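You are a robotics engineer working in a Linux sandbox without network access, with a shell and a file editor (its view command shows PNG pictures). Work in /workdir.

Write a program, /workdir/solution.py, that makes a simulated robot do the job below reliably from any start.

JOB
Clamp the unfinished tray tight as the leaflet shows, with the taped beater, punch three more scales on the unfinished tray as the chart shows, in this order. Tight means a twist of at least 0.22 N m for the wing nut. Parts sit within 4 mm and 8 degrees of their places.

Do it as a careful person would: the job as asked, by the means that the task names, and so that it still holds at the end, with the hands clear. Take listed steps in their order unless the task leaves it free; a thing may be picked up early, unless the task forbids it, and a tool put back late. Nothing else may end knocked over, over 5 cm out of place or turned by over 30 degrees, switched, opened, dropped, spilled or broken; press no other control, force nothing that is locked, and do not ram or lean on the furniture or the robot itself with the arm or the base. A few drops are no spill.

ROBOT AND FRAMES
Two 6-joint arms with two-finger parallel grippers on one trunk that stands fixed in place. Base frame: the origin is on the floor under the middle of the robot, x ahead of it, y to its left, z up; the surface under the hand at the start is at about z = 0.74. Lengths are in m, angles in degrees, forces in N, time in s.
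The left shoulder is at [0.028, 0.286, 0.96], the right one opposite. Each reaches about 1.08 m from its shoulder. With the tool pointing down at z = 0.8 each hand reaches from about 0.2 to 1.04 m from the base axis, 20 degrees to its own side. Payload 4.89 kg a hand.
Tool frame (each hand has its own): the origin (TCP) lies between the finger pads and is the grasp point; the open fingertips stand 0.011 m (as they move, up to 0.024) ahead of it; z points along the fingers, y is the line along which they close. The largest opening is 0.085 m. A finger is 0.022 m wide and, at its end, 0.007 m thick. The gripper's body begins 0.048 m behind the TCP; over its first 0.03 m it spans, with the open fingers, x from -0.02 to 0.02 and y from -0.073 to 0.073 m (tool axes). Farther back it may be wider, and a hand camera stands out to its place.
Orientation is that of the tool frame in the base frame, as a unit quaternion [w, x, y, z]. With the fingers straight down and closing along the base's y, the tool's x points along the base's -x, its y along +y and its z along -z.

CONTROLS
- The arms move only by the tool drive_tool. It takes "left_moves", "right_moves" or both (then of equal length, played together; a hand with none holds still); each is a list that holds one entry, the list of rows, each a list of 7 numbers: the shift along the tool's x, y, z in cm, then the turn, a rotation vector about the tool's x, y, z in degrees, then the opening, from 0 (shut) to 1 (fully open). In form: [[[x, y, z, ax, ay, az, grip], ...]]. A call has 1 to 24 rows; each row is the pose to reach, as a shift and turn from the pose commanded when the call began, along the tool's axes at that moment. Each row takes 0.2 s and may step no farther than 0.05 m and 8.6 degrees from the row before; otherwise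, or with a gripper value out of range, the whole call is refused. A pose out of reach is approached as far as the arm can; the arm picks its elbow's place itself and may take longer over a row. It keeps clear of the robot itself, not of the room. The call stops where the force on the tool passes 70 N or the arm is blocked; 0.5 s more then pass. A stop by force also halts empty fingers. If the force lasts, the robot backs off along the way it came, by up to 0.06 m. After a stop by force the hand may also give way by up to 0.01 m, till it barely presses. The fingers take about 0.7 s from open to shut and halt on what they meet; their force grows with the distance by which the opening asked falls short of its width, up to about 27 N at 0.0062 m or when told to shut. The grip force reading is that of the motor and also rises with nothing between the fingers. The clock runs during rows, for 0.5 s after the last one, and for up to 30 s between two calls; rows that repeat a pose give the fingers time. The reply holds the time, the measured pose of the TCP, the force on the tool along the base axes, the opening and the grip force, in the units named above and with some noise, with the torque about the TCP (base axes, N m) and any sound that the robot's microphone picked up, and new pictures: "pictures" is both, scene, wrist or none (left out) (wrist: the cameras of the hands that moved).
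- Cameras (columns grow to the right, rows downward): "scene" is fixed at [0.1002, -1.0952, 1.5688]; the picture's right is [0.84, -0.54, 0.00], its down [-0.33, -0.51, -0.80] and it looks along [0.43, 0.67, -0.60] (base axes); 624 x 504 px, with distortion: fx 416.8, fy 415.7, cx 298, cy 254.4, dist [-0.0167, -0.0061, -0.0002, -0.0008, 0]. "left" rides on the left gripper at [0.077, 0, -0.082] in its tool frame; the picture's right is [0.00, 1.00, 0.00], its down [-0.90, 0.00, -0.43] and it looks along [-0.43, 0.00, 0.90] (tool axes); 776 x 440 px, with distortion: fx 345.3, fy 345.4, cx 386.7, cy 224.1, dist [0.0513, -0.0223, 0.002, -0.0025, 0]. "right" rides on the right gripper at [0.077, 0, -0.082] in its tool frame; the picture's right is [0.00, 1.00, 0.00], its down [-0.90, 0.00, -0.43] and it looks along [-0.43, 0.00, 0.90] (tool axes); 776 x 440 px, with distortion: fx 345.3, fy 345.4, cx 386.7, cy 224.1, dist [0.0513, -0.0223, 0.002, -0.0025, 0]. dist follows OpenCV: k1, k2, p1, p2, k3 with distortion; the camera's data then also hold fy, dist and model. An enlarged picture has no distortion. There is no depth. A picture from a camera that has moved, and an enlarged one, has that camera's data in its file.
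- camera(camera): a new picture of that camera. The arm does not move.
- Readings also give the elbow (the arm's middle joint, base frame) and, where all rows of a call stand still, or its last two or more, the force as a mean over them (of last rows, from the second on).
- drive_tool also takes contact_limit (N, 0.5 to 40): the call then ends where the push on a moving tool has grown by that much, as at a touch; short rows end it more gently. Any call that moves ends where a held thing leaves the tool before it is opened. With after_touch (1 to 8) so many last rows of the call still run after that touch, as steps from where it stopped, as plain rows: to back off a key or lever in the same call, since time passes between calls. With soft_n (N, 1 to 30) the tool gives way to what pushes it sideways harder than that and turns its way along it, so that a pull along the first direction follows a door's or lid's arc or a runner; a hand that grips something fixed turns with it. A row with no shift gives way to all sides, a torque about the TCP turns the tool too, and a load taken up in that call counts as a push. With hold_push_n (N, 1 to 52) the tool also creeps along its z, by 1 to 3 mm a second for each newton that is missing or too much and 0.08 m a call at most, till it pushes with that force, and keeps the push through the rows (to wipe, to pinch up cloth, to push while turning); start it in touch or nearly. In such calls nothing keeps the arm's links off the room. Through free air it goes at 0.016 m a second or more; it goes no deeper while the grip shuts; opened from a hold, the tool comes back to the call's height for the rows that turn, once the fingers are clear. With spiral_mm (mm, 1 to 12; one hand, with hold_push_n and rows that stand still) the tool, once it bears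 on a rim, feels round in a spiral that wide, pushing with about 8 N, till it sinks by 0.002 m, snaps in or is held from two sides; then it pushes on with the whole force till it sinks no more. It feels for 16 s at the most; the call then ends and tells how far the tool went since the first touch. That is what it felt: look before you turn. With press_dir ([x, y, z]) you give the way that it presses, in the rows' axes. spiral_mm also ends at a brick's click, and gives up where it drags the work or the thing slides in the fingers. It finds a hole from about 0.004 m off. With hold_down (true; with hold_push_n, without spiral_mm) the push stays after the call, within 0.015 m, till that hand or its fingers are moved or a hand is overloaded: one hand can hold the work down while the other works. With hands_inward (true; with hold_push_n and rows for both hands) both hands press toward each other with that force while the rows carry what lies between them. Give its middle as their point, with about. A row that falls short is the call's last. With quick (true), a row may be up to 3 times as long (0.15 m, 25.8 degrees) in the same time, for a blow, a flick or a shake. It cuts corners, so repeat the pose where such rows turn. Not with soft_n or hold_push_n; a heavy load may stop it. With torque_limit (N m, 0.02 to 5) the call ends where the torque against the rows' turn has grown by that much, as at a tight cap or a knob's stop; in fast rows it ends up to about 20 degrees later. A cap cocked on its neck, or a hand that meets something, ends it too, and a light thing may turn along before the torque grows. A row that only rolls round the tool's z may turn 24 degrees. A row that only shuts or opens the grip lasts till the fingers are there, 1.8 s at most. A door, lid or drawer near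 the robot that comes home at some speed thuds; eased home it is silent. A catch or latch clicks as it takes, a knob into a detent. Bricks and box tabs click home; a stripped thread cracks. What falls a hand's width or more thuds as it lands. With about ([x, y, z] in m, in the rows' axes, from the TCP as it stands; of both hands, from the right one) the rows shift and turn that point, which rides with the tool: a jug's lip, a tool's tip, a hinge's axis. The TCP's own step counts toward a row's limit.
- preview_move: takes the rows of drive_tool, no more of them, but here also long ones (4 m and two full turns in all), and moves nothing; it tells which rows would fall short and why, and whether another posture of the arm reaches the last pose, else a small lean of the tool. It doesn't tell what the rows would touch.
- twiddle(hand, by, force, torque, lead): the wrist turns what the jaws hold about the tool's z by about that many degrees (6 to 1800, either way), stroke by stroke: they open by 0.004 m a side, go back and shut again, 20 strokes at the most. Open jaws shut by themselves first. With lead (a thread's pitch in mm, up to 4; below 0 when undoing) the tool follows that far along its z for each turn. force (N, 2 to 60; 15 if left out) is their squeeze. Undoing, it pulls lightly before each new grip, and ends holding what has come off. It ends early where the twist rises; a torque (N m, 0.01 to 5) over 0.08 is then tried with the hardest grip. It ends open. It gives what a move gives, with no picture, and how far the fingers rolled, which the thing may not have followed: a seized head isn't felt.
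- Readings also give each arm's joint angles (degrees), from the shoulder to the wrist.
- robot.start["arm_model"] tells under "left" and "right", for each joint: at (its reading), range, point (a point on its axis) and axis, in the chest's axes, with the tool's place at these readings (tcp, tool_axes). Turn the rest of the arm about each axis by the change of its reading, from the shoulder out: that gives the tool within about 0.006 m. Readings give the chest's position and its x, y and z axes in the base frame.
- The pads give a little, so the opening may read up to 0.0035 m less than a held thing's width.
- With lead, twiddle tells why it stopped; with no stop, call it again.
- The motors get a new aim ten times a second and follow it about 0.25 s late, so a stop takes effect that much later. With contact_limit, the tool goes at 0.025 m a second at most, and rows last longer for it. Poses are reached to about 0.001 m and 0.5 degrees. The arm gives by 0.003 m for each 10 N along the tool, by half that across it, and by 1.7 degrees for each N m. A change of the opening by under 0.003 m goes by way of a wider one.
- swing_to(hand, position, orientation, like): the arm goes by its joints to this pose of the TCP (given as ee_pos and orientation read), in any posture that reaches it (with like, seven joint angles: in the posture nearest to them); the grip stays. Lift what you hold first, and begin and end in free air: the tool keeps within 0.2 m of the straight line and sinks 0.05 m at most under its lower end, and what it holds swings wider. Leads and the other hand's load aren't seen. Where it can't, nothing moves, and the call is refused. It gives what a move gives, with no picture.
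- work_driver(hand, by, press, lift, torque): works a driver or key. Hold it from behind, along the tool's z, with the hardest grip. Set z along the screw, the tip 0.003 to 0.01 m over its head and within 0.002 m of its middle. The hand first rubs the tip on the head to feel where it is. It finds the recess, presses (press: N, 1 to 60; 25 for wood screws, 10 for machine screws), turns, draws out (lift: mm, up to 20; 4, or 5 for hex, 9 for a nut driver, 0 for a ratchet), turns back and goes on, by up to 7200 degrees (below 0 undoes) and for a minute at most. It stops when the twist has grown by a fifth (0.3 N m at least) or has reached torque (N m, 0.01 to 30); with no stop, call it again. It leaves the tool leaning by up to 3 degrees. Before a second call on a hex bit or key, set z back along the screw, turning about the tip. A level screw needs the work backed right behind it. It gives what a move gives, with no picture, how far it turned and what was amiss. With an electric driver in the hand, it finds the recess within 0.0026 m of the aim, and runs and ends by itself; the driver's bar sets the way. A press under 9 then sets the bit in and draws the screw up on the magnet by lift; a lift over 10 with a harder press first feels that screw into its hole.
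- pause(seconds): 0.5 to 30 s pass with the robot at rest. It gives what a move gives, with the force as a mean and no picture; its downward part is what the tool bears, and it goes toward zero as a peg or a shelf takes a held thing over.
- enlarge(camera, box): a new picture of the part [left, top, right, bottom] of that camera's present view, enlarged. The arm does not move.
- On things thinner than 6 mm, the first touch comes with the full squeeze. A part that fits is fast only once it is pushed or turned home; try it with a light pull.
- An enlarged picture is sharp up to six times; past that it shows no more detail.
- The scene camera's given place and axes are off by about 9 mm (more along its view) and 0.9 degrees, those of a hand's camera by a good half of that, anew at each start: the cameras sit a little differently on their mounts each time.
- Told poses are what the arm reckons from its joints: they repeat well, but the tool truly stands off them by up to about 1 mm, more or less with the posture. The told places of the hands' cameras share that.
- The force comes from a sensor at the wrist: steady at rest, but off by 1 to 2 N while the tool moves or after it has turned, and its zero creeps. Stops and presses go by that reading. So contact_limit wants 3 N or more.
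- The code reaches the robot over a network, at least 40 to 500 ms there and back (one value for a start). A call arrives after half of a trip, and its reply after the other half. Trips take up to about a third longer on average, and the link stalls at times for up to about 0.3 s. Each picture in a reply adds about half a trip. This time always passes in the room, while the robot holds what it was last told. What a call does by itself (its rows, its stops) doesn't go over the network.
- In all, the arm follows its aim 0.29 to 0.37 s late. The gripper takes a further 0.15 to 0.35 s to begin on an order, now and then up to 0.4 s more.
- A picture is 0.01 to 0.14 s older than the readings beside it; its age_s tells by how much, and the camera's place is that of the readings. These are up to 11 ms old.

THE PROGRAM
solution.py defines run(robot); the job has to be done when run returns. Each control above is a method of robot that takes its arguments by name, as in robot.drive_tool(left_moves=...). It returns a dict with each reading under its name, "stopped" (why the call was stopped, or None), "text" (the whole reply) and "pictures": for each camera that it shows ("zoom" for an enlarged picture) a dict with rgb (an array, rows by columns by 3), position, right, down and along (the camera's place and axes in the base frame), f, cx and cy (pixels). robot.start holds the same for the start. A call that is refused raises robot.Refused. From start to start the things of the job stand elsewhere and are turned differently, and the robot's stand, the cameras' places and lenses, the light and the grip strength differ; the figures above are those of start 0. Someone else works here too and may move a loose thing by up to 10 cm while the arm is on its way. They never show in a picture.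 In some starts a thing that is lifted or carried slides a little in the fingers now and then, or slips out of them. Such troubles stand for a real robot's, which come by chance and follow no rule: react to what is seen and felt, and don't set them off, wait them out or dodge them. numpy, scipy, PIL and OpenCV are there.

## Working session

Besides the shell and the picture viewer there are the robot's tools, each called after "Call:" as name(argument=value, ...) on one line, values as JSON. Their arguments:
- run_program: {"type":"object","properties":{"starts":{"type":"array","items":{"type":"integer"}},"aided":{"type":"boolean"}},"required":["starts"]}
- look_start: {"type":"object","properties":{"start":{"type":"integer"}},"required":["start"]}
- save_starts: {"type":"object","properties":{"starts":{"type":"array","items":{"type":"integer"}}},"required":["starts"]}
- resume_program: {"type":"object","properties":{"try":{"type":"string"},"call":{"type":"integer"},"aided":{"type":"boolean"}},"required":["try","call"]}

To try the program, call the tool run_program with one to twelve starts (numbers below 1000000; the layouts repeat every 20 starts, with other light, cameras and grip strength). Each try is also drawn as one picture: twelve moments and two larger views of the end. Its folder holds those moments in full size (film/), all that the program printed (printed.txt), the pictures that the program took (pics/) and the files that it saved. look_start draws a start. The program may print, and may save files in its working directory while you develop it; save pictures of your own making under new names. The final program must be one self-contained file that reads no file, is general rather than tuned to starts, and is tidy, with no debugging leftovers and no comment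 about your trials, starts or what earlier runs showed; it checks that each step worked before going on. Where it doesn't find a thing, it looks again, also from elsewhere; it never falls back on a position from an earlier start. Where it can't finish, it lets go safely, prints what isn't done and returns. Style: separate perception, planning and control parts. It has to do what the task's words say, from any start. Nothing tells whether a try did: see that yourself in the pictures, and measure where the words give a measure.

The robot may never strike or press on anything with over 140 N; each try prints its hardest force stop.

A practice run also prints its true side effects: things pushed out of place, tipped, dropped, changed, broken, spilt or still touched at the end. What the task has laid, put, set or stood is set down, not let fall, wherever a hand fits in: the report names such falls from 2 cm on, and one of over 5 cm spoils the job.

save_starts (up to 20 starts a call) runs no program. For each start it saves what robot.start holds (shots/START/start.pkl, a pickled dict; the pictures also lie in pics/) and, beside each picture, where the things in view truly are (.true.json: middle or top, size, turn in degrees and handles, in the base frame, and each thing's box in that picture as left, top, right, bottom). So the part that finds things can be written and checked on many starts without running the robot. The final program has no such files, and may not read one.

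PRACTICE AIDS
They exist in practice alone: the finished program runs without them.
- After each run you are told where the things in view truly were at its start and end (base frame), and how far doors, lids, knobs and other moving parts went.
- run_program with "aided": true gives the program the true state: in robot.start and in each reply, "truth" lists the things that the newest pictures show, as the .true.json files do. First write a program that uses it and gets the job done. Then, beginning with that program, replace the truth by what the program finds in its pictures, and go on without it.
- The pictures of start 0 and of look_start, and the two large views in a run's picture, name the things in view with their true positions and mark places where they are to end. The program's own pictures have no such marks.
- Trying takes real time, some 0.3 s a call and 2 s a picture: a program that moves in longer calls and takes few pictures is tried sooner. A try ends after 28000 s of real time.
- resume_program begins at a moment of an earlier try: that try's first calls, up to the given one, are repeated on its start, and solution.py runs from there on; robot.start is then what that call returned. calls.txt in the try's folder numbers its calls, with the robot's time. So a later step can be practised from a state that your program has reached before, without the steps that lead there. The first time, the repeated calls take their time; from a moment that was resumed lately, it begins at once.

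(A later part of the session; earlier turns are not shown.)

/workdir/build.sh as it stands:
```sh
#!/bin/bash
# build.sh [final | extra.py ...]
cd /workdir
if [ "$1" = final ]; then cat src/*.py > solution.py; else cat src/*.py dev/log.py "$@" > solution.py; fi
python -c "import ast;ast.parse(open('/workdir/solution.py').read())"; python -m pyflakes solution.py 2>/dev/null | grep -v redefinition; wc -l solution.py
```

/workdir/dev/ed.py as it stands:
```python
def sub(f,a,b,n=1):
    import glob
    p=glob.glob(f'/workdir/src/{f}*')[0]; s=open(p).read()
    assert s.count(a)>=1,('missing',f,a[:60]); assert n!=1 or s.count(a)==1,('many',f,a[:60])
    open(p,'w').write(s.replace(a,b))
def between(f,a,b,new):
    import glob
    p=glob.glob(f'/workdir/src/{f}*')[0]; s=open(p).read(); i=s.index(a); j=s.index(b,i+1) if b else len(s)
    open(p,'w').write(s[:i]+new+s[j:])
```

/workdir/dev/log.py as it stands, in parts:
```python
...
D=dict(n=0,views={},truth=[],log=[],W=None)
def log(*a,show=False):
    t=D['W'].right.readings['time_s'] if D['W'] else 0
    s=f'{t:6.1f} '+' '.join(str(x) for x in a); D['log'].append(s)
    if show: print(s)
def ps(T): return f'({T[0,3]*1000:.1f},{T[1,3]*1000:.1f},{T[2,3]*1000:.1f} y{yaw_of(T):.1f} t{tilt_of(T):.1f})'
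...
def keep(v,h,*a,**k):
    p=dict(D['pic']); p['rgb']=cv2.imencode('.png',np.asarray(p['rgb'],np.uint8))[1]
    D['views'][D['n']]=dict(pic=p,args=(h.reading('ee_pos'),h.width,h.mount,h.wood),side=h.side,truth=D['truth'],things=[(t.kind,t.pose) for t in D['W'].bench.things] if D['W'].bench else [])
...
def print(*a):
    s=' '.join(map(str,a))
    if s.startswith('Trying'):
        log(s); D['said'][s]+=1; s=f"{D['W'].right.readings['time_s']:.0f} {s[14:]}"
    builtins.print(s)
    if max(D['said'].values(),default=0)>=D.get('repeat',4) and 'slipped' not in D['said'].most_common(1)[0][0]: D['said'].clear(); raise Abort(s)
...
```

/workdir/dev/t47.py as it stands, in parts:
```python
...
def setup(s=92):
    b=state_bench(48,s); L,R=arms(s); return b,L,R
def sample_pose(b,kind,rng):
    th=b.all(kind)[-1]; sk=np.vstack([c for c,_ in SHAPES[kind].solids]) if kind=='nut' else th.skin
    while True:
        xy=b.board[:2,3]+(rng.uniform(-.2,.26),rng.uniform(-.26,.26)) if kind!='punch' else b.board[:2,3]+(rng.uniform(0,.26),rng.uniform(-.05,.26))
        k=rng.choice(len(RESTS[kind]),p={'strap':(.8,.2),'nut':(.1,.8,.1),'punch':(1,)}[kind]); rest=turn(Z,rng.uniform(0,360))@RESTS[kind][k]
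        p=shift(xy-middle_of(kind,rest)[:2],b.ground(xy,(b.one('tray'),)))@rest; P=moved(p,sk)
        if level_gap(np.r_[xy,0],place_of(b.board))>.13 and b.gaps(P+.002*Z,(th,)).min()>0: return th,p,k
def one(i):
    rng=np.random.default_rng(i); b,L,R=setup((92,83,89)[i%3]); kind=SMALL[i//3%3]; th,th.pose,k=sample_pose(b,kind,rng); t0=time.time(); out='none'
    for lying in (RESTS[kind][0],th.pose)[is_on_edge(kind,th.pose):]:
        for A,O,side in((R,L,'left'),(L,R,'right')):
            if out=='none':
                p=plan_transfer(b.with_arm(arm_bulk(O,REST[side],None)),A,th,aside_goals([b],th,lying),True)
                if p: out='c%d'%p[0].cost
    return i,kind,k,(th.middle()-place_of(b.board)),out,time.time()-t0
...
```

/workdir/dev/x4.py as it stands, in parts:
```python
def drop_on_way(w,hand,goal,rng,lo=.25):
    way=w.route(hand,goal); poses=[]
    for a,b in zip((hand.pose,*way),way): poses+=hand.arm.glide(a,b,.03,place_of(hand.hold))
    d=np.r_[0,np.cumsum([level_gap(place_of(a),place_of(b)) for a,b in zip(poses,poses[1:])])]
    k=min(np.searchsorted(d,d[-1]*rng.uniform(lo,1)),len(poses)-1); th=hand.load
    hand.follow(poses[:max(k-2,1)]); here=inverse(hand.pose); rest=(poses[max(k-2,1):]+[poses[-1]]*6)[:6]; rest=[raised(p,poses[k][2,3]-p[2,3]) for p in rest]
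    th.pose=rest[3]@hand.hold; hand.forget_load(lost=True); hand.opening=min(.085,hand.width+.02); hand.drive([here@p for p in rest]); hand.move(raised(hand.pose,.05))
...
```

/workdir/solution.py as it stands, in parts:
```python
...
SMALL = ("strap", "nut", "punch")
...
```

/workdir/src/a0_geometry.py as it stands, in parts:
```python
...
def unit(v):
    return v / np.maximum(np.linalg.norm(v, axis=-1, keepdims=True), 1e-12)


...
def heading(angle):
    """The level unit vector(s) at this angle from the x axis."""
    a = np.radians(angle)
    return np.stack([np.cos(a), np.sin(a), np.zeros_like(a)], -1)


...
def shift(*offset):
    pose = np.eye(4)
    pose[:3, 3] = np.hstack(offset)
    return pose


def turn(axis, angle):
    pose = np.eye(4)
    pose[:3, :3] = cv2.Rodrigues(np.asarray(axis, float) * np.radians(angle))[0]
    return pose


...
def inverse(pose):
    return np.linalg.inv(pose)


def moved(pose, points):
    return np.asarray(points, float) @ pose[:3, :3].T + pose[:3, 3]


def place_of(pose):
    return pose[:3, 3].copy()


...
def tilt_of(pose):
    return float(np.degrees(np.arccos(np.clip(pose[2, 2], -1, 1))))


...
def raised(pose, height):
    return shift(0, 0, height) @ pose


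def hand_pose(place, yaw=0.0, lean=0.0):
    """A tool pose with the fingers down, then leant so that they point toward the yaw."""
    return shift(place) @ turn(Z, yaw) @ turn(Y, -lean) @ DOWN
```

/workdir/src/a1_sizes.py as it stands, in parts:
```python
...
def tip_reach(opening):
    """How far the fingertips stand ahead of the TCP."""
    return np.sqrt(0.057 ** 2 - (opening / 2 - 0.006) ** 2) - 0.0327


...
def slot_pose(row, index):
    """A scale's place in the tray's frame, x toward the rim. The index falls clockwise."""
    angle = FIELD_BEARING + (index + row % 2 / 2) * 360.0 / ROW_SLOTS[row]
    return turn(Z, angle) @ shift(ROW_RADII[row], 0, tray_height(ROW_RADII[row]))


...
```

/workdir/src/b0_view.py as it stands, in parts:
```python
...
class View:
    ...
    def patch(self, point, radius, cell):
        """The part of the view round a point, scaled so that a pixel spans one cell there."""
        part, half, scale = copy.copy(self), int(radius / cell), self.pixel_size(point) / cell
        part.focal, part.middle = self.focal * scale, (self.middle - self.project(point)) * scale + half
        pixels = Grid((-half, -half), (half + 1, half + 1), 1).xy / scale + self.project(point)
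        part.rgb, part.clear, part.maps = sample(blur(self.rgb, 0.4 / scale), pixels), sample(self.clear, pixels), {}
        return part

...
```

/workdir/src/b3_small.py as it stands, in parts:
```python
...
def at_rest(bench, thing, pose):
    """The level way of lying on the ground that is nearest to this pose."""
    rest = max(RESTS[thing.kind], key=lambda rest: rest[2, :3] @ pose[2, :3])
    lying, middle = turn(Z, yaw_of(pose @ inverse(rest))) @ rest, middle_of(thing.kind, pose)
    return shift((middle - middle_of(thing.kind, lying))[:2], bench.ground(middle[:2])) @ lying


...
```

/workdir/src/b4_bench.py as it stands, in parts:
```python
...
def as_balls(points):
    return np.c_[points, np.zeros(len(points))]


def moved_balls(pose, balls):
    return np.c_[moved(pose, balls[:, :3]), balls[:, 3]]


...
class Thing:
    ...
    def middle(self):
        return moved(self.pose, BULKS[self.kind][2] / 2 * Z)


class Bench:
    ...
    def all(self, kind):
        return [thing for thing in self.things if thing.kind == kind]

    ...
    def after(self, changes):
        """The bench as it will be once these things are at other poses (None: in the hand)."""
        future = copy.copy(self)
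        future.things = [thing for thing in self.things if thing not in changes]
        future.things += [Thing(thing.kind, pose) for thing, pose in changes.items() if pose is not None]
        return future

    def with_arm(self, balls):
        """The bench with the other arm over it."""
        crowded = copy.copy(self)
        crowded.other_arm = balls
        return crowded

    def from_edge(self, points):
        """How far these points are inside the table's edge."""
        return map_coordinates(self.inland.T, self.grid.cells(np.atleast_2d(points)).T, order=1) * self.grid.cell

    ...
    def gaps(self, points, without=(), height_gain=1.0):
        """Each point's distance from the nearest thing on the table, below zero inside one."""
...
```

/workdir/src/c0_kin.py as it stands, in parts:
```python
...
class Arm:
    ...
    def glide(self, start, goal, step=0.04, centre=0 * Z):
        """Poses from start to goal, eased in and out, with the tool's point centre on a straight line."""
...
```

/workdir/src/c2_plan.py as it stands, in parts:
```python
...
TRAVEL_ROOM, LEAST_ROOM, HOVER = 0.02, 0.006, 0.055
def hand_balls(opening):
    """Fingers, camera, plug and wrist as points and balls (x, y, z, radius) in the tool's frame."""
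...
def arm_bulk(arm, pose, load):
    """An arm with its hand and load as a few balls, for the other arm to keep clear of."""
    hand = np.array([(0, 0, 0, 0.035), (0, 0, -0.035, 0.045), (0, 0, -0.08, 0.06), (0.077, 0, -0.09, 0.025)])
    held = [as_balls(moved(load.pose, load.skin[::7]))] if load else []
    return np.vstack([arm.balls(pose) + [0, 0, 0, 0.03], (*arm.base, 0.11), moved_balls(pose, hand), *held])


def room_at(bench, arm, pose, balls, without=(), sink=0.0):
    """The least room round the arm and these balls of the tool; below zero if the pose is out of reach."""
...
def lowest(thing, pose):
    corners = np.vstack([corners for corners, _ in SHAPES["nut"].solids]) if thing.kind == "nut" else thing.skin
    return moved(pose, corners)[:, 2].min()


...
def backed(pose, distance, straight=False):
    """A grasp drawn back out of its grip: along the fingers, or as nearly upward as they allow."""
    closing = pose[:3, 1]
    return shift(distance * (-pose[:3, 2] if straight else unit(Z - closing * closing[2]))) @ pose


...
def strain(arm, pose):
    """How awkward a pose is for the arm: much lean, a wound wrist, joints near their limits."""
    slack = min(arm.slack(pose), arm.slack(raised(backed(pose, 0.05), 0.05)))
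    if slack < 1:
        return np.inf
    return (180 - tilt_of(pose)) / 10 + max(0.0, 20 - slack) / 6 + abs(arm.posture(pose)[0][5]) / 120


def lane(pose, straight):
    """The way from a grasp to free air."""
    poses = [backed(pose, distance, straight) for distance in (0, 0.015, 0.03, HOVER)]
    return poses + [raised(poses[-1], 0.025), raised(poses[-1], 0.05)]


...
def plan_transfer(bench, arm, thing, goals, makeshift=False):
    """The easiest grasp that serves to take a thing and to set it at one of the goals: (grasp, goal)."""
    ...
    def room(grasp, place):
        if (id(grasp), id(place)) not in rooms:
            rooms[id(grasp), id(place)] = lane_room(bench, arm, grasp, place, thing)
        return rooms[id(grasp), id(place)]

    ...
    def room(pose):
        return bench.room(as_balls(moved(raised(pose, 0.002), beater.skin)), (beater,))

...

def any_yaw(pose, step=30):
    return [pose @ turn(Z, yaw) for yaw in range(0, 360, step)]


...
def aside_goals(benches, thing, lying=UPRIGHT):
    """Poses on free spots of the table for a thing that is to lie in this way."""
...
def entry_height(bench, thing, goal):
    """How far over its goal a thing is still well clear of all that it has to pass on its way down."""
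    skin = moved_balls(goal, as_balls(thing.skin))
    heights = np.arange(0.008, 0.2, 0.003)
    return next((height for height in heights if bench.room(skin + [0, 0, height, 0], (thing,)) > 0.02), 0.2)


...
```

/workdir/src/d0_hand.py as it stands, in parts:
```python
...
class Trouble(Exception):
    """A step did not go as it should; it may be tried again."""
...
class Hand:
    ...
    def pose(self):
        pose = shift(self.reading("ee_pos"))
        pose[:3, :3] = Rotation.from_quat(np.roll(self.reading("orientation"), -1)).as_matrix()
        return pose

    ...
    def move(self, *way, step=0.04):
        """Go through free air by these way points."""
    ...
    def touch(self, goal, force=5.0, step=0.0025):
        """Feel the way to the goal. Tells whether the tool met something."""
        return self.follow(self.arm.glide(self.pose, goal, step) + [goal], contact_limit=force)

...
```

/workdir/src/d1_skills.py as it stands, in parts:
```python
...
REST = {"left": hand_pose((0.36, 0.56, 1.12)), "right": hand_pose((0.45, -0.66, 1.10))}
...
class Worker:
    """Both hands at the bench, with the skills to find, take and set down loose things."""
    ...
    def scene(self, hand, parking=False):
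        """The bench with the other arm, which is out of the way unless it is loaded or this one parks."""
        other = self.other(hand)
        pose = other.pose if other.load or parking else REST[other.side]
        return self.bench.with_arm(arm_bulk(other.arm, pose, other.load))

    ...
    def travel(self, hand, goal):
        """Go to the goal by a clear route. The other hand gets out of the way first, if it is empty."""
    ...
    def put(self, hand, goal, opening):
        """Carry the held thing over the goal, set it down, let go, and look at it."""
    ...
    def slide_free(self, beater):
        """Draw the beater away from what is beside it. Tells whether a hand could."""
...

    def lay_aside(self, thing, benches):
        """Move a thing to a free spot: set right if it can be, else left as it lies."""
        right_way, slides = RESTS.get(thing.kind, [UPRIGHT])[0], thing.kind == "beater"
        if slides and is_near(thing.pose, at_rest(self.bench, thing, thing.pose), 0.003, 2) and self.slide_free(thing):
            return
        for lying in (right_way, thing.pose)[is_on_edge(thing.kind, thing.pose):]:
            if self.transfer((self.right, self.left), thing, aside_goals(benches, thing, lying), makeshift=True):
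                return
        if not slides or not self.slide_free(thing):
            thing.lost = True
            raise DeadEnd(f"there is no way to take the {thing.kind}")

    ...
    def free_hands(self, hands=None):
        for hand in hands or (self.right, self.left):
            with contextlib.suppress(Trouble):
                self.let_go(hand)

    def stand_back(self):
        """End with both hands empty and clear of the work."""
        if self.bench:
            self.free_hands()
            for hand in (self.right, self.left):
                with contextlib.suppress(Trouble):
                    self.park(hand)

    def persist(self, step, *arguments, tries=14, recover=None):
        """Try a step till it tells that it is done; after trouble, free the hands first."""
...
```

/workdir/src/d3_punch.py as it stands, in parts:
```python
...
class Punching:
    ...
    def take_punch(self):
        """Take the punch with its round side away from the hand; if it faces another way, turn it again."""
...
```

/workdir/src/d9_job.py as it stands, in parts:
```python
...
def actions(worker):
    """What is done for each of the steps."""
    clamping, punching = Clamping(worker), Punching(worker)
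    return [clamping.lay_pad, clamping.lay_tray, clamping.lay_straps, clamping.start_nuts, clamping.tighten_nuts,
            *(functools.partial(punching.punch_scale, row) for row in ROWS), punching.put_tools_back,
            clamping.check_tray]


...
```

```bash
cd /workdir/dev; export OMP_NUM_THREADS=1; grep -n "def hand_pose" -A5 ../src/a0_geometry.py; cat > e1.py <<'E'
from ed import *
sub('c2_plan','''def any_yaw(''','''def ways_out(bench, thing):
    """Level shifts that bring a small part to where there is more room over it, the best first."""
    def headroom(way):
        return bench.gaps(thing.middle() + way + np.outer((0.015, 0.04, 0.07), Z), (thing,)).min()

    def is_free(way):
        swept = np.vstack([moved(thing.pose, thing.skin) + share * way for share in np.linspace(0.2, 1, 5)])
        return bench.from_edge(swept).min() > 0.04 and bench.room(as_balls(swept + 0.006 * Z), (thing,)) > -0.004

    ways = [length * way for way in heading(np.arange(0.0, 360, 15)) for length in (0.02, 0.045, 0.08)]
    ways = [way for way in ways if headroom(way) > headroom(0) + 0.005 and is_free(way)]
    return sorted(ways, key=lambda way: np.linalg.norm(way) / 10 - min(headroom(way), 0.04))


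def plan_push(bench, arm, thing):
    """How the shut fingertips can push a small part out of a tight place: (first pose, last pose) or None."""
    balls, skin = hand_balls(0), moved(thing.pose, thing.skin) - thing.middle()
    tools = []
    for lean, yaw, roll in itertools.product((0, 20, 35, 50, 62), range(0, 360, 30), (0, 90)):
        tool = hand_pose(thing.middle(), yaw, lean) @ turn(Z, roll) @ shift(-tip_reach(0) * Z)
        tools.append(raised(tool, lowest(thing, thing.pose) + 0.002 - moved_balls(tool, balls)[:, 2].min()))
    tools = [tool for tool in tools if strain(arm, tool) < np.inf]
    for way, aside in itertools.product(ways_out(bench, thing), (0, 0.009, -0.009)):
        ahead, left = unit(way), np.cross(Z, unit(way))
        rear = (skin[abs(skin @ left - aside) < 0.014] @ ahead).min() * ahead + aside * left
        for tool in tools:
            first, last = (shift(rear + part) @ tool for part in (-0.017 * ahead, way - 0.01 * ahead))
            stations = [(pose, ()) for pose in lane(first, True)]
            stations += [(pose, (thing,)) for pose in lane(last, True) + arm.glide(first, last, 0.01)]
            if all(room_at(bench, arm, pose, balls, without) > 0.0015 for pose, without in stations):
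                return first, last
    return None


def any_yaw(''')
sub('d1_skills','''    def lay_aside(''','''    def push_free(self, thing):
        """Push a small part out of a place in which it cannot be pinched. Tells whether a hand could."""
        for hand in (self.right, self.left):
            plan = not hand.load and plan_push(self.scene(hand), hand.arm, thing)
            if plan:
                first, last = plan
                hand.opening = 0.001
                self.travel(hand, backed(first, HOVER, straight=True))
                thing.lost = True
                if not hand.touch(first, 6.0, 0.004):
                    hand.touch(last, 8.0, 0.004)
                hand.move(backed(hand.pose, HOVER, straight=True), step=0.02)
                return True
        return False

    def lay_aside(''')
sub('d1_skills','if not slides or not self.slide_free(thing):','if not (self.slide_free(thing) if slides else thing.kind in SMALL and self.push_free(thing)):')
E
python e1.py; cat > t48.py <<'E'
from t47 import *
def chain(i):
    rng=np.random.default_rng(i); b,L,R=setup((92,83,89)[i%3]); kind=SMALL[i//3%3]; th,th.pose,k=sample_pose(b,kind,rng); o=f'{i} {kind} {(th.middle()-place_of(b.board)).round(3)}'
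    if kind=='punch': b.one('beater').held=True
    S=[(b.with_arm(arm_bulk(O,REST[side],None)),A) for A,O,side in((R,L,'left'),(L,R,'right'))]
    t0=time.time()
    p=plan_push(*S[0],th) or plan_push(*S[1],th); o+=f' {time.time()-t0:.0f}s'
    if not p: return o+f' NOPUSH ways {len(ways_out(b,th))}'
    d=place_of(p[1])-place_of(p[0]); d-=unit(d)*.007; th.pose=shift(d)@th.pose; th.pose=at_rest(b.after({b.one('tray'):None}),th,th.pose); o+=f' push {d[:2].round(3)} lean {180-tilt_of(p[0]):.0f}'
    return o+' ok'*any(plan_transfer(s,A,th,aside_goals([b],th,th.pose)[::3],True) for s,A in S)
with Pool(2) as P:
    for o in P.imap(chain,[r[0] for r in pickle.load(open('mc.pkl','rb')) if r[4]=='none']): print(o,flush=True)
E
timeout 570 python t48.py
```

```text
106:def hand_pose(place, yaw=0.0, lean=0.0):
107-    """A tool pose with the fingers down, then leant so that they point toward the yaw."""
108-    return shift(place) @ turn(Z, yaw) @ turn(Y, -lean) @ DOWN
109-
110-
2 strap [0.076 0.119 0.036] 11s NOPUSH ways 4
12 nut [-0.039 -0.14   0.038] 0s NOPUSH ways 0
15 punch [0.171 0.2   0.007] 53s NOPUSH ways 26
16 punch [0.153 0.075 0.007] 26s push [-0.012  0.043] lean 20
22 nut [-0.031 -0.156  0.043] 9s NOPUSH ways 4
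24 punch [0.201 0.199 0.007] 20s push [ 0.043 -0.012] lean 0 ok
26 punch [ 0.15  -0.004  0.007] 7s push [0.04  0.069] lean 62 ok
33 punch [0.163 0.064 0.007] 8s push [ 0.04  -0.069] lean 20 ok
40 nut [0.136 0.101 0.013] 14s push [0.   0.02] lean 50
42 punch [ 0.151 -0.023  0.007] 17s push [0.04  0.069] lean 35 ok
45 strap [0.035 0.145 0.036] 48s NOPUSH ways 19
52 punch [ 0.142 -0.002  0.007] 23s push [0.021 0.077] lean 50 ok
53 punch [0.031 0.166 0.037] 40s NOPUSH ways 16
55 strap [0.027 0.132 0.036] 22s NOPUSH ways 8
78 punch [0.101 0.118 0.037] 30s push [ 0.   -0.02] lean 20
103 nut [-0.056 -0.143  0.038] 56s NOPUSH ways 27
104 nut [0.186 0.1   0.008] 39s NOPUSH ways 20
105 punch [0.176 0.258 0.007] 0s push [0.019 0.005] lean 0 ok
109 strap [0.05  0.178 0.036] 9s NOPUSH ways 3
121 nut [ 0.091 -0.105  0.038] 26s NOPUSH ways 14
132 punch [0.03  0.206 0.037] 17s push [ 0.017 -0.01 ] lean 20
141 punch [0.143 0.126 0.007] 0s push [ 0.005 -0.019] lean 20
151 punch [0.169 0.23  0.007] 1s push [0.019 0.005] lean 62 ok
161 punch [0.123 0.164 0.007] 18s push [ 0.005 -0.019] lean 62
168 punch [0.167 0.057 0.007] 10s push [ 0.04  -0.069] lean 20 ok
170 punch [0.16  0.007 0.007] 3s push [0.039 0.022] lean 35 ok
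```

```bash
cd /workdir; sed -n 1,7p dev/x4.py | sed 's/lo=.25)/lo=.25,hi=1)/; s/uniform(lo,1)/uniform(lo,hi)/' > dev/x7.py; cat >> dev/x7.py <<'E'
def experiment(robot):
    rng=np.random.default_rng(int(robot.start['pictures']['scene']['rgb'].astype(int).sum()))
    w=Worker(robot); w.persist(look_over,w,tries=3); A=actions(w); P=A[8].__self__; C=A[0].__self__; put=Worker.put; D['repeat']=5; D['cap']=2000
    def bad(w,hand,goal,opening):
        th=hand.load
        if th.kind in('strap','nut') and goal[2,3]>.81 and not hasattr(th,'was'):
            th.was=1; drop_on_way(w,hand,raised(goal,entry_height(w.bench,th,goal)+.012)@inverse(hand.hold),rng,.3); raise Trouble('slipped*')
        return put(w,hand,goal,opening)
    Worker.put=bad; A[0]()
    th=w.bench.all(rng.choice(['nut','strap']))[0]; th.was=1; keep=C.keep_in_reach
    w.persist(w.bring,th,[w.bench.board@shift(.142,rng.uniform(-.04,.04),0)@turn(Z,a) for a in (90,-90)],.005,20)
    C.keep_in_reach=lambda p:p is th or keep(p)
    A[1]()
    try: w.push_free(th)
    except Trouble as e: print('push',e); w.free_hands()
    for a in A[2:4]:
        try: a()
        except Trouble as e: print('FAILED',e); w.free_hands()
    try:
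        for k in range(2):
            w.persist(lambda:(w.persist(P.house_punch),P.take_punch()),recover=P.put_tools_down)
            try: drop_on_way(w,w.left,raised(P.tray.pose@slot_pose(2,-8),.04)@inverse(w.left.hold),rng,0.1,.6)
            except Trouble as e: log('x',e)
            log('DROP punch',show=True)
        w.persist(P.house_punch)
    except Trouble as e: print('FAILED',e)
    w.stand_back()
patch(Worker,'push_free',lambda r,w,t:log('PUSH',r,t.kind,ps(inverse(w.bench.board)@shift(t.middle()-place_of(t.pose))@t.pose),show=True))
E
./build.sh dev/x7.py
```

```text
2836 solution.py
```

Call:
run_program(starts=[101,103,105,111,112,113,114,116], aided=true)

```text
start 101: the program ran to its end; ended at 502 s after 228 calls; force stops 0; side effects: none; picture: runs/052_start101/film.png
truly, at the start (base frame, m): ring pad middle [0.687, -0.352, 0.747], turned 176.0 degrees; unfinished tray middle [0.623, -0.68, 0.761], turned -95.0 degrees; clamp strap middle [0.303, -0.113, 0.746], turned -155.0 degrees; clamp strap middle [0.292, -0.262, 0.746], turned -82.0 degrees; wing nut middle [0.34, 0.051, 0.753], turned 64.0 degrees; wing nut middle [0.279, -0.402, 0.753], turned -172.0 degrees; taped beater middle [0.594, 0.044, 0.755], turned -16.0 degrees; orange punch middle [0.639, -0.07, 0.796], turned 0.0 degrees
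truly, at the end (base frame, m): ring pad middle [0.454, -0.23, 0.777], turned -179.0 degrees; unfinished tray middle [0.623, -0.68, 0.761], turned -95.0 degrees; clamp strap middle [0.67, -0.23, 0.746], turned 180.0 degrees; clamp strap middle [0.292, -0.262, 0.746], turned -82.0 degrees; wing nut middle [0.34, 0.051, 0.753], turned 64.0 degrees; wing nut middle [0.279, -0.402, 0.753], turned -172.0 degrees; taped beater middle [0.594, 0.044, 0.755], turned -16.0 degrees; orange punch middle [0.639, -0.07, 0.796], turned 0.0 degrees; clamping leaflet middle [0.909, -0.251, 0.873], turned -90.0 degrees
EXC persist Trouble('it did not work in several tries')
 501.7 end calls 228 cpu 153

start 103: the program ran to its end; ended at 796 s after 244 calls; force stops 0; side effects: none; picture: runs/052_start103/film.png
truly, at the start (base frame, m): ring pad middle [0.781, -0.31, 0.747], turned 35.0 degrees; unfinished tray middle [0.746, -0.667, 0.761], turned 164.0 degrees; clamp strap middle [0.496, -0.48, 0.746], turned 20.0 degrees; clamp strap middle [0.399, -0.279, 0.746], turned 11.0 degrees; wing nut middle [0.397, -0.091, 0.753], turned 86.0 degrees; wing nut middle [0.411, -0.418, 0.753], turned 104.0 degrees; taped beater middle [0.663, 0.094, 0.755], turned -4.0 degrees; orange punch middle [0.739, -0.02, 0.796], turned 0.0 degrees
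truly, at the end (base frame, m): ring pad middle [0.556, -0.181, 0.777], turned 35.0 degrees; unfinished tray middle [0.555, -0.179, 0.805], turned -91.0 degrees; clamp strap middle [0.555, -0.36, 0.832], turned 90.0 degrees; clamp strap middle [0.556, -0.002, 0.832], turned 90.0 degrees; wing nut middle [0.5, -0.005, 0.778], turned -174.0 degrees; taped beater middle [0.663, 0.094, 0.755], turned -4.0 degrees; orange punch middle [0.739, -0.02, 0.796], turned 0.0 degrees
 335.9 PUSH True nut (143.1,-30.7,13.2 y89.2 t0.0)
363 slipped*.
543 slipped*.
667 slipped*.
730 the right hand fell short of its goal.
739 the right hand fell short of its goal.
 740.9 PUSH False nut (-55.1,174.5,38.0 y-174.2 t103.0)
741 there is no way to take the nut.
FAILED the nut is nowhere to be seen
788 there is no clear way for the right hand.
790 there is no clear way for the right hand.
792 there is no clear way for the right hand.
794 there is no clear way for the right hand.
796 there is no clear way for the right hand.
 796.2 ABORT
 796.2 end calls 244 cpu 301

start 105: the program ran to its end; ended at 798 s after 285 calls; force stops 0; side effects: none; picture: runs/052_start105/film.png
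truly, at the start (base frame, m): ring pad middle [0.72, -0.182, 0.747], turned 137.0 degrees; unfinished tray middle [0.747, -0.68, 0.761], turned -122.0 degrees; clamp strap middle [0.351, -0.114, 0.746], turned 168.0 degrees; clamp strap middle [0.349, -0.346, 0.746], turned -88.0 degrees; wing nut middle [0.339, 0.009, 0.753], turned 149.0 degrees; wing nut middle [0.393, -0.466, 0.753], turned -131.0 degrees; taped beater middle [0.577, 0.122, 0.755], turned 2.0 degrees; orange punch middle [0.689, -0.02, 0.796], turned 0.0 degrees
truly, at the end (base frame, m): ring pad middle [0.503, -0.18, 0.777], turned 98.0 degrees; unfinished tray middle [0.505, -0.18, 0.805], turned -92.0 degrees; clamp strap middle [0.505, -0.359, 0.832], turned 90.0 degrees; wing nut middle [0.143, 0.104, 0.059], turned 117.0 degrees; wing nut middle [0.761, -0.139, 0.753], turned -37.0 degrees; taped beater middle [0.577, 0.122, 0.755], turned 2.0 degrees; clamping leaflet middle [0.976, -0.142, 0.873], turned -88.0 degrees; orange punch middle [0.689, -0.02, 0.796], turned 0.0 degrees; light switch rocker middle [1.084, -0.1, 1.193], turned to 7.0 degrees (shut -7.0, open 7.0)
truly, parts that move: light switch rocker turns from -7 (shut) to 7 (open) degrees: 7 at the start, 7 to 7 on the way, 7 at the end
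113 the pad slipped out of the fingers.
171 the nut is no longer where it was.
 389.7 PUSH True nut (142.4,-33.1,13.2 y-89.7 t0.0)
409 slipped*.
515 slipped*.
615 slipped*.
766 the nut is nowhere to be seen.
FAILED the nut is nowhere to be seen
794 there is no clear way for the right hand.
795 there is no clear way for the right hand.
796 there is no clear way for the right hand.
797 there is no clear way for the right hand.
798 there is no clear way for the right hand.
 797.9 ABORT
 797.9 end calls 285 cpu 261

start 111: the program ran to its end; ended at 552 s after 229 calls; force stops 0; side effects: none; picture: runs/052_start111/film.png
truly, at the start (base frame, m): ring pad middle [0.668, -0.36, 0.747], turned 142.0 degrees; unfinished tray middle [0.578, -0.804, 0.761], turned -59.0 degrees; clamp strap middle [0.327, -0.508, 0.746], turned 165.0 degrees; clamp strap middle [0.303, -0.264, 0.746], turned 93.0 degrees; wing nut middle [0.29, 0.014, 0.753], turned 82.0 degrees; wing nut middle [0.434, -0.53, 0.753], turned 174.0 degrees; taped beater middle [0.515, 0.047, 0.755], turned 5.0 degrees; orange punch middle [0.639, -0.07, 0.796], turned 0.0 degrees
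truly, at the end (base frame, m): ring pad middle [0.456, -0.231, 0.777], turned 143.0 degrees; unfinished tray middle [0.578, -0.804, 0.761], turned -59.0 degrees; clamp strap middle [0.581, -0.53, 0.746], turned 135.0 degrees; wing nut middle [0.29, 0.014, 0.753], turned 82.0 degrees; wing nut middle [0.434, -0.53, 0.753], turned 174.0 degrees; taped beater middle [0.515, 0.047, 0.755], turned 5.0 degrees; clamping leaflet middle [0.919, -0.23, 0.873], turned -90.0 degrees
EXC persist Trouble('it did not work in several tries')
 551.7 end calls 229 cpu 181

start 112: the program ran to its end; ended at 480 s after 228 calls; force stops 0; side effects: none; picture: runs/052_start112/film.png
truly, at the start (base frame, m): ring pad middle [0.794, -0.092, 0.747], turned -71.0 degrees; unfinished tray middle [0.866, -0.556, 0.761], turned -145.0 degrees; clamp strap middle [0.409, -0.212, 0.746], turned 165.0 degrees; clamp strap middle [0.407, -0.107, 0.746], turned 129.0 degrees; wing nut middle [0.406, 0.024, 0.753], turned 84.0 degrees; wing nut middle [0.391, -0.301, 0.753], turned -14.0 degrees; taped beater middle [0.663, 0.21, 0.755], turned 1.0 degrees; orange punch middle [0.739, 0.08, 0.796], turned 0.0 degrees
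truly, at the end (base frame, m): ring pad middle [0.555, -0.08, 0.777], turned -68.0 degrees; unfinished tray middle [0.866, -0.556, 0.761], turned -145.0 degrees; clamp strap middle [0.409, -0.212, 0.746], turned 165.0 degrees; clamp strap middle [0.579, -0.739, 0.746], turned 135.0 degrees; wing nut middle [0.406, 0.024, 0.753], turned 84.0 degrees; wing nut middle [0.391, -0.301, 0.753], turned -14.0 degrees; taped beater middle [0.663, 0.21, 0.755], turned 1.0 degrees
EXC persist Trouble('it did not work in several tries')
 480.3 end calls 228 cpu 176

start 113: the program ran to its end; ended at 483 s after 229 calls; force stops 0; side effects: none; picture: runs/052_start113/film.png
truly, at the start (base frame, m): ring pad middle [0.698, -0.252, 0.747], turned 85.0 degrees; unfinished tray middle [0.758, -0.577, 0.761], turned -81.0 degrees; clamp strap middle [0.283, -0.02, 0.746], turned 38.0 degrees; clamp strap middle [0.307, -0.371, 0.746], turned 32.0 degrees; wing nut middle [0.295, 0.118, 0.753], turned 107.0 degrees; wing nut middle [0.43, -0.437, 0.753], turned 95.0 degrees; taped beater middle [0.43, 0.19, 0.755], turned 178.0 degrees; orange punch middle [0.639, 0.03, 0.796], turned 0.0 degrees
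truly, at the end (base frame, m): ring pad middle [0.455, -0.13, 0.777], turned 87.0 degrees; unfinished tray middle [0.758, -0.577, 0.761], turned -81.0 degrees; clamp strap middle [0.7, -0.289, 0.746], turned 1.0 degrees; clamp strap middle [0.307, -0.371, 0.746], turned 32.0 degrees; wing nut middle [0.295, 0.118, 0.753], turned 107.0 degrees; wing nut middle [0.43, -0.437, 0.753], turned 95.0 degrees; taped beater middle [0.43, 0.19, 0.755], turned 178.0 degrees; orange punch middle [0.639, 0.03, 0.796], turned 0.0 degrees; clamping leaflet middle [0.927, -0.018, 0.873], turned -89.0 degrees
EXC persist Trouble('it did not work in several tries')
 482.5 end calls 229 cpu 165

start 114: the program ran to its end; ended at 511 s after 229 calls; force stops 0; side effects: none; picture: runs/052_start114/film.png
truly, at the start (base frame, m): ring pad middle [0.68, -0.272, 0.747], turned -95.0 degrees; unfinished tray middle [0.677, -0.66, 0.761], turned 170.0 degrees; clamp strap middle [0.291, -0.046, 0.746], turned -162.0 degrees; clamp strap middle [0.306, -0.41, 0.746], turned 107.0 degrees; wing nut middle [0.304, -0.218, 0.753], turned 148.0 degrees; wing nut middle [0.288, -0.32, 0.753], turned 14.0 degrees; taped beater middle [0.515, 0.104, 0.755], turned -7.0 degrees; orange punch middle [0.639, -0.02, 0.796], turned 0.0 degrees
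truly, at the end (base frame, m): ring pad middle [0.455, -0.18, 0.777], turned -96.0 degrees; unfinished tray middle [0.677, -0.66, 0.761], turned 170.0 degrees; clamp strap middle [0.669, -0.26, 0.746], turned -180.0 degrees; clamp strap middle [0.306, -0.41, 0.746], turned 107.0 degrees; wing nut middle [0.304, -0.218, 0.753], turned 148.0 degrees; wing nut middle [0.288, -0.32, 0.753], turned 14.0 degrees; taped beater middle [0.515, 0.104, 0.755], turned -7.0 degrees; clamping leaflet middle [0.908, -0.207, 0.873], turned -92.0 degrees; orange punch middle [0.639, -0.02, 0.796], turned 0.0 degrees
EXC persist Trouble('it did not work in several tries')
 510.7 end calls 229 cpu 163

start 116: the program ran to its end; ended at 2002 s after 537 calls; force stops 0; side effects: none; picture: runs/052_start116/film.png
truly, at the start (base frame, m): ring pad middle [0.692, -0.113, 0.747], turned -177.0 degrees; unfinished tray middle [0.774, -0.603, 0.761], turned 120.0 degrees; clamp strap middle [0.31, -0.085, 0.746], turned -94.0 degrees; clamp strap middle [0.422, -0.41, 0.746], turned 159.0 degrees; wing nut middle [0.289, -0.012, 0.753], turned -147.0 degrees; wing nut middle [0.496, -0.401, 0.753], turned -121.0 degrees; taped beater middle [0.444, 0.165, 0.755], turned -3.0 degrees; orange punch middle [0.639, 0.03, 0.796], turned 0.0 degrees
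truly, at the end (base frame, m): ring pad middle [0.455, -0.13, 0.777], turned -177.0 degrees; unfinished tray middle [0.454, -0.13, 0.805], turned -90.0 degrees; clamp strap middle [0.37, -0.59, 0.746], turned -135.0 degrees; clamp strap middle [0.438, -0.305, 0.804], turned -160.0 degrees; wing nut middle [0.401, 0.01, 0.783], turned -174.0 degrees; taped beater middle [0.444, 0.165, 0.755], turned -3.0 degrees; orange punch middle [0.639, 0.03, 0.796], turned 0.0 degrees; clamping leaflet middle [0.919, -0.13, 0.873], turned -90.0 degrees
truly, parts that move: light switch rocker turns from -7 (shut) to 7 (open) degrees: 7 at the start, 7 to 7 on the way, 7 at the end
 313.4 PUSH True nut (141.6,-4.5,13.2 y-90.3 t0.0)
341 slipped*.
1102 the strap is nowhere to be seen.
FAILED the strap is nowhere to be seen
1852 slipped*.
1900.3 PUSH False nut (-54.3,140.0,43.5 y6.3 t1.2)
1900 there is no way to take the nut.
1965.3 PUSH False nut (-54.5,139.7,44.0 y6.0 t4.4)
FAILED there is no way to take the nut
2001.9 ABORT
2001.9 end calls 537 cpu 865
```

```bash
cd /workdir; ls; wc -l src/*.py; cat dev/L.sh; cat build.sh
```

```text
build.sh
dev
pics
runs
shots
solution.py
src
start0
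view
   110 src/a0_geometry.py
    74 src/a1_sizes.py
   212 src/b0_view.py
   157 src/b1_fit.py
    63 src/b2_shapes.py
   136 src/b3_find.py
   132 src/b3_small.py
   168 src/b4_bench.py
   175 src/b5_read.py
   137 src/b6_cuts.py
    88 src/c0_kin.py
   346 src/c2_plan.py
   124 src/d0_hand.py
   343 src/d1_skills.py
   158 src/d2_clamp.py
   234 src/d3_punch.py
    39 src/d9_job.py
  2696 total
L () 
{ 
    awk -v a=$2 -v b=$3 '$1+0>=a && $1+0<=b' runs/$1/log.txt | grep -v "checkpoint\|cands\| search \|contact_limit" | cut -c1-150
}
#!/bin/bash
# build.sh [final | extra.py ...]
cd /workdir
if [ "$1" = final ]; then cat src/*.py > solution.py; else cat src/*.py dev/log.py "$@" > solution.py; fi
python -c "import ast;ast.parse(open('/workdir/solution.py').read())"; python -m pyflakes solution.py 2>/dev/null | grep -v redefinition; wc -l solution.py
```

```bash
cd /workdir; cat src/d0_hand.py
```

```text
# ======================================================================================
# Control
# ======================================================================================


class Trouble(Exception):
    """A step did not go as it should; it may be tried again."""


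class DeadEnd(Trouble):
    """Trouble that is worth only one more try."""


class Flaw(Exception):
    """A step came out badly and cannot be mended, but the job can go on."""


class Hand:
    """One arm, with its gripper and its camera."""

    def __init__(self, robot, side, readings):
        self.robot, self.side, self.readings = robot, side, readings
        self.arm = Arm(side, robot.start)
        self.opening = FULL_OPENING
        self.mount = self.wood = None
        self.load = self.hold = self.held_width = None

    def reading(self, name):
        return np.array(self.readings[f"{self.side}_{name}"], float)

    @property
    def pose(self):
        pose = shift(self.reading("ee_pos"))
        pose[:3, :3] = Rotation.from_quat(np.roll(self.reading("orientation"), -1)).as_matrix()
        return pose

    @property
    def width(self):
        return float(self.reading("width"))

    @property
    def looks_down(self):
        return tilt_of(self.pose @ CAMERA) > 130

    def drive(self, changes, openings=None, **options):
        """One call through these changes of the present pose. Tells whether something stopped it."""
        rows = [[float(value) for value in (*100 * place_of(change), *turn_of(change), opening / FULL_OPENING)]
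                for change, opening in zip(changes, openings or itertools.repeat(self.opening))]
        try:
            self.readings.update(self.robot.drive_tool(**{f"{self.side}_moves": [rows]}, **options))
        except self.robot.Refused as refusal:
            raise Trouble(f"a move was refused: {refusal}") from refusal
        if self.load:
            self.check_load()
        return bool(self.readings["stopped"])

    def check_load(self):
        thing, before = self.load, self.load.middle()
        thing.pose = self.pose @ self.hold
        if "left the tool" in (self.readings["stopped"] or ""):
            self.readings.update(self.robot.pause(seconds=1.0), stopped="slip")
        if self.width < 0.0012:
            thing.pose = shift(np.clip((before - thing.middle()) / 2, -0.06, 0.06)) @ thing.pose
            self.forget_load(lost=True)
            raise Trouble(f"the {thing.kind} slipped out of the fingers")
        if self.width < self.held_width - 0.005:
            self.held_width = self.width
            raise Trouble(f"the {thing.kind} has turned in the fingers")

    def follow(self, poses, **options):
        for first in range(0, len(poses), 22):
            if first and not is_near(self.pose, poses[first - 1], 0.012, 4):
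                raise Trouble(f"the {self.side} hand fell short on its way")
            here = inverse(self.pose)
            if self.drive([here @ pose for pose in poses[first:first + 22]], **options):
                return True
        return False

    def move(self, *way, step=0.04):
        """Go through free air by these way points."""
        centre = place_of(self.hold) if self.load else 0 * Z
        step = min(step, 0.03) if self.load else step
        poses = []
        for start, goal in zip((self.pose, *way), way):
            poses += self.arm.glide(start, goal, step, centre)
        if self.follow(poses + [way[-1]]):
            raise Trouble(f"the {self.side} hand was stopped on its way")
        if not is_near(self.pose, way[-1], 0.01, 4):
            raise Trouble(f"the {self.side} hand fell short of its goal")

    def touch(self, goal, force=5.0, step=0.0025):
        """Feel the way to the goal. Tells whether the tool met something."""
        return self.follow(self.arm.glide(self.pose, goal, step) + [goal], contact_limit=force)

    def settle(self):
        self.drive([np.eye(4)])

    def grip(self, opening):
        self.opening = opening
        self.settle()

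    def take_load(self, thing, hold):
        self.load, self.hold, self.held_width = thing, hold, self.width
        thing.held = thing.handled = True

    def forget_load(self, lost=False):
        self.load.lost = self.load.fallen = lost
        self.load.held, self.load = False, None

    def view(self, point=None, radius=None):
        """A picture from this hand's camera: all of it, or enlarged to this radius round a point."""
        if point is None:
            picture = self.robot.camera(camera=self.side)["pictures"][self.side]
        else:
            whole = self.robot.start["pictures"][self.side]
            size = np.array(whole["rgb"].shape[1::-1])
            x, y, depth = moved(inverse(self.pose @ CAMERA @ self.mount), point)
            half = size * np.clip(whole["f"] * radius / depth / size[1], 1 / 12, 1 / 2)
            middle = np.clip(whole["f"] * np.array([x, y]) / depth + (whole["cx"], whole["cy"]), half, size - half)
            corners = [int(value) for value in (*middle - half, *middle + half)]
            picture = self.robot.enlarge(camera=self.side, box=corners)["pictures"]["zoom"]
        return View(picture, self.reading("ee_pos"), self.width, self.mount, self.wood)
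```

```bash
cd /workdir; cat src/c0_kin.py
```

```text
# ======================================================================================
# Planning
# ======================================================================================


class Arm:
    """The build of one arm: where its links are, and what its joints read, for a tool pose."""

    UPPER, FORE, SIDE_STEP, WRIST_STEP, WRIST_TO_TOOL = 0.425, 0.392, 0.134, 0.100, 0.242

    def __init__(self, side, start):
        model = start["arm_model"][side]
        self.sign = 1 if side == "right" else -1
        self.base = np.add(model["point"][0], start["chest position"])
        self.ranges = np.delete(np.array(model["range"]), 2, axis=0)

    def posture(self, pose):
        """Joint angles and links (end, end, radius), or None where the pose is out of reach."""
        wrist = moved(pose, -self.WRIST_TO_TOOL * Z)
        if level_gap(wrist, self.base) < self.SIDE_STEP + 0.05:
            return None
        offset = np.degrees(np.arcsin(self.SIDE_STEP / level_gap(wrist, self.base)))
        swing = bearing(wrist - self.base) - self.sign * offset
        ahead, side = heading(swing), self.sign * heading(swing + 90)
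        tool_x, tool_z = pose[:3, 0], pose[:3, 2]
        step = unit(np.cross(tool_z, self.sign * side))
        knuckle = wrist - self.WRIST_STEP * step
        cuff = knuckle - self.SIDE_STEP * side
        out, up = (cuff - self.base) @ ahead, cuff[2] - self.base[2]
        fold = (out ** 2 + up ** 2 - self.UPPER ** 2 - self.FORE ** 2) / (2 * self.UPPER * self.FORE)
        if abs(fold) >= 1:
            return None
        bend = np.arccos(fold)
        lift = np.arctan2(out, up) - np.arctan2(self.FORE * np.sin(bend), self.UPPER + self.FORE * fold)
        pitch = lift + bend + np.arctan2(step[2], step @ ahead)
        roll = self.sign * np.arctan2(step @ pose[:3, 1], -step @ tool_x)
        joints = np.r_[self.sign * swing, np.degrees([lift, bend, pitch, np.arccos(tool_z @ side), roll])]
        elbow = self.base + self.UPPER * (np.sin(lift) * ahead + np.cos(lift) * Z)
        links = [(self.base + 0.138 * side, elbow + 0.138 * side, 0.062), (elbow, cuff, 0.045),
                 (cuff - 0.02 * side, knuckle, 0.048), (knuckle - 0.025 * step, wrist, 0.048),
                 (wrist - 0.025 * tool_z, wrist + 0.09 * tool_z, 0.045)]
        return joints, links

    def slack(self, pose):
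        """How far the nearest joint is from its limit, or the wrist or elbow from lying straight."""
        posture = self.posture(pose)
        if posture is None:
            return -1.0
        joints = posture[0]
        limits = np.minimum(joints - self.ranges[:, 0], self.ranges[:, 1] - joints)
        return min(limits.min() - 6, joints[2] - 15, joints[4] - 18, 162 - joints[4])

    def balls(self, pose):
        """The arm's links as balls (x, y, z, radius)."""
        ends = np.array([[(*a, radius), (*b, radius)] for a, b, radius in self.posture(pose)[1]])
        return np.linspace(ends[:, 0], ends[:, 1], 6).reshape(-1, 4)

    def own_room(self, pose, balls):
        """The least room between these balls and the arm's own upper arm, its foot, and the deck under it."""
        a, b, radius = self.posture(pose)[1][0]
        spine = np.vstack([np.linspace(a, b, 10), np.linspace(self.base, self.base - 0.2 * Z, 5)])
        to_arm = np.linalg.norm(balls[:, None, :3] - spine, axis=2).min(1) - radius - 0.015
        to_deck = (balls[:, :3] - self.base - (0.11, np.inf, -0.16)).max(1)
        return (np.minimum(to_arm, to_deck) - balls[:, 3]).min()

    def attitude(self, pose):
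        """The tool's lean (two angles) and its yaw, counted so that the wrist never winds past its stop."""
        lean = unit(np.cross(-Z, pose[:3, 2])) * (180 - tilt_of(pose))
        yaw = yaw_of(turn(lean, -1) @ pose @ DOWN)
        posture = self.posture(pose)
        wound = 0.0 if posture is None else self.sign * (posture[0][0] - posture[0][5])
        return np.r_[moved(turn(Z, -yaw), lean)[:2], wound + wrap(yaw - wound)]

    def glide(self, start, goal, step=0.04, centre=0 * Z):
        """Poses from start to goal, eased in and out, with the tool's point centre on a straight line."""
        first, change = self.attitude(start), self.attitude(goal) - self.attitude(start)
        origin, line = moved(start, centre), moved(goal, centre) - moved(start, centre)
        swing = np.linalg.norm(change[:2]) + abs(change[2])
        length = np.linalg.norm(line) + np.radians(swing) * np.linalg.norm(centre)
        count = int(np.ceil(max(length / step, swing / min(7.5, 3 + 120 * step))))
        poses = []
        for share in (np.arange(count) + 0.5) / count if count > 1 else ():
            lean_x, lean_y, yaw = first + share * change
            poses.append(shift(origin + share * line) @ turn(Z, yaw) @ turn([lean_x, lean_y, 0], 1)
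                         @ DOWN @ shift(-centre))
        return poses + [goal]
```

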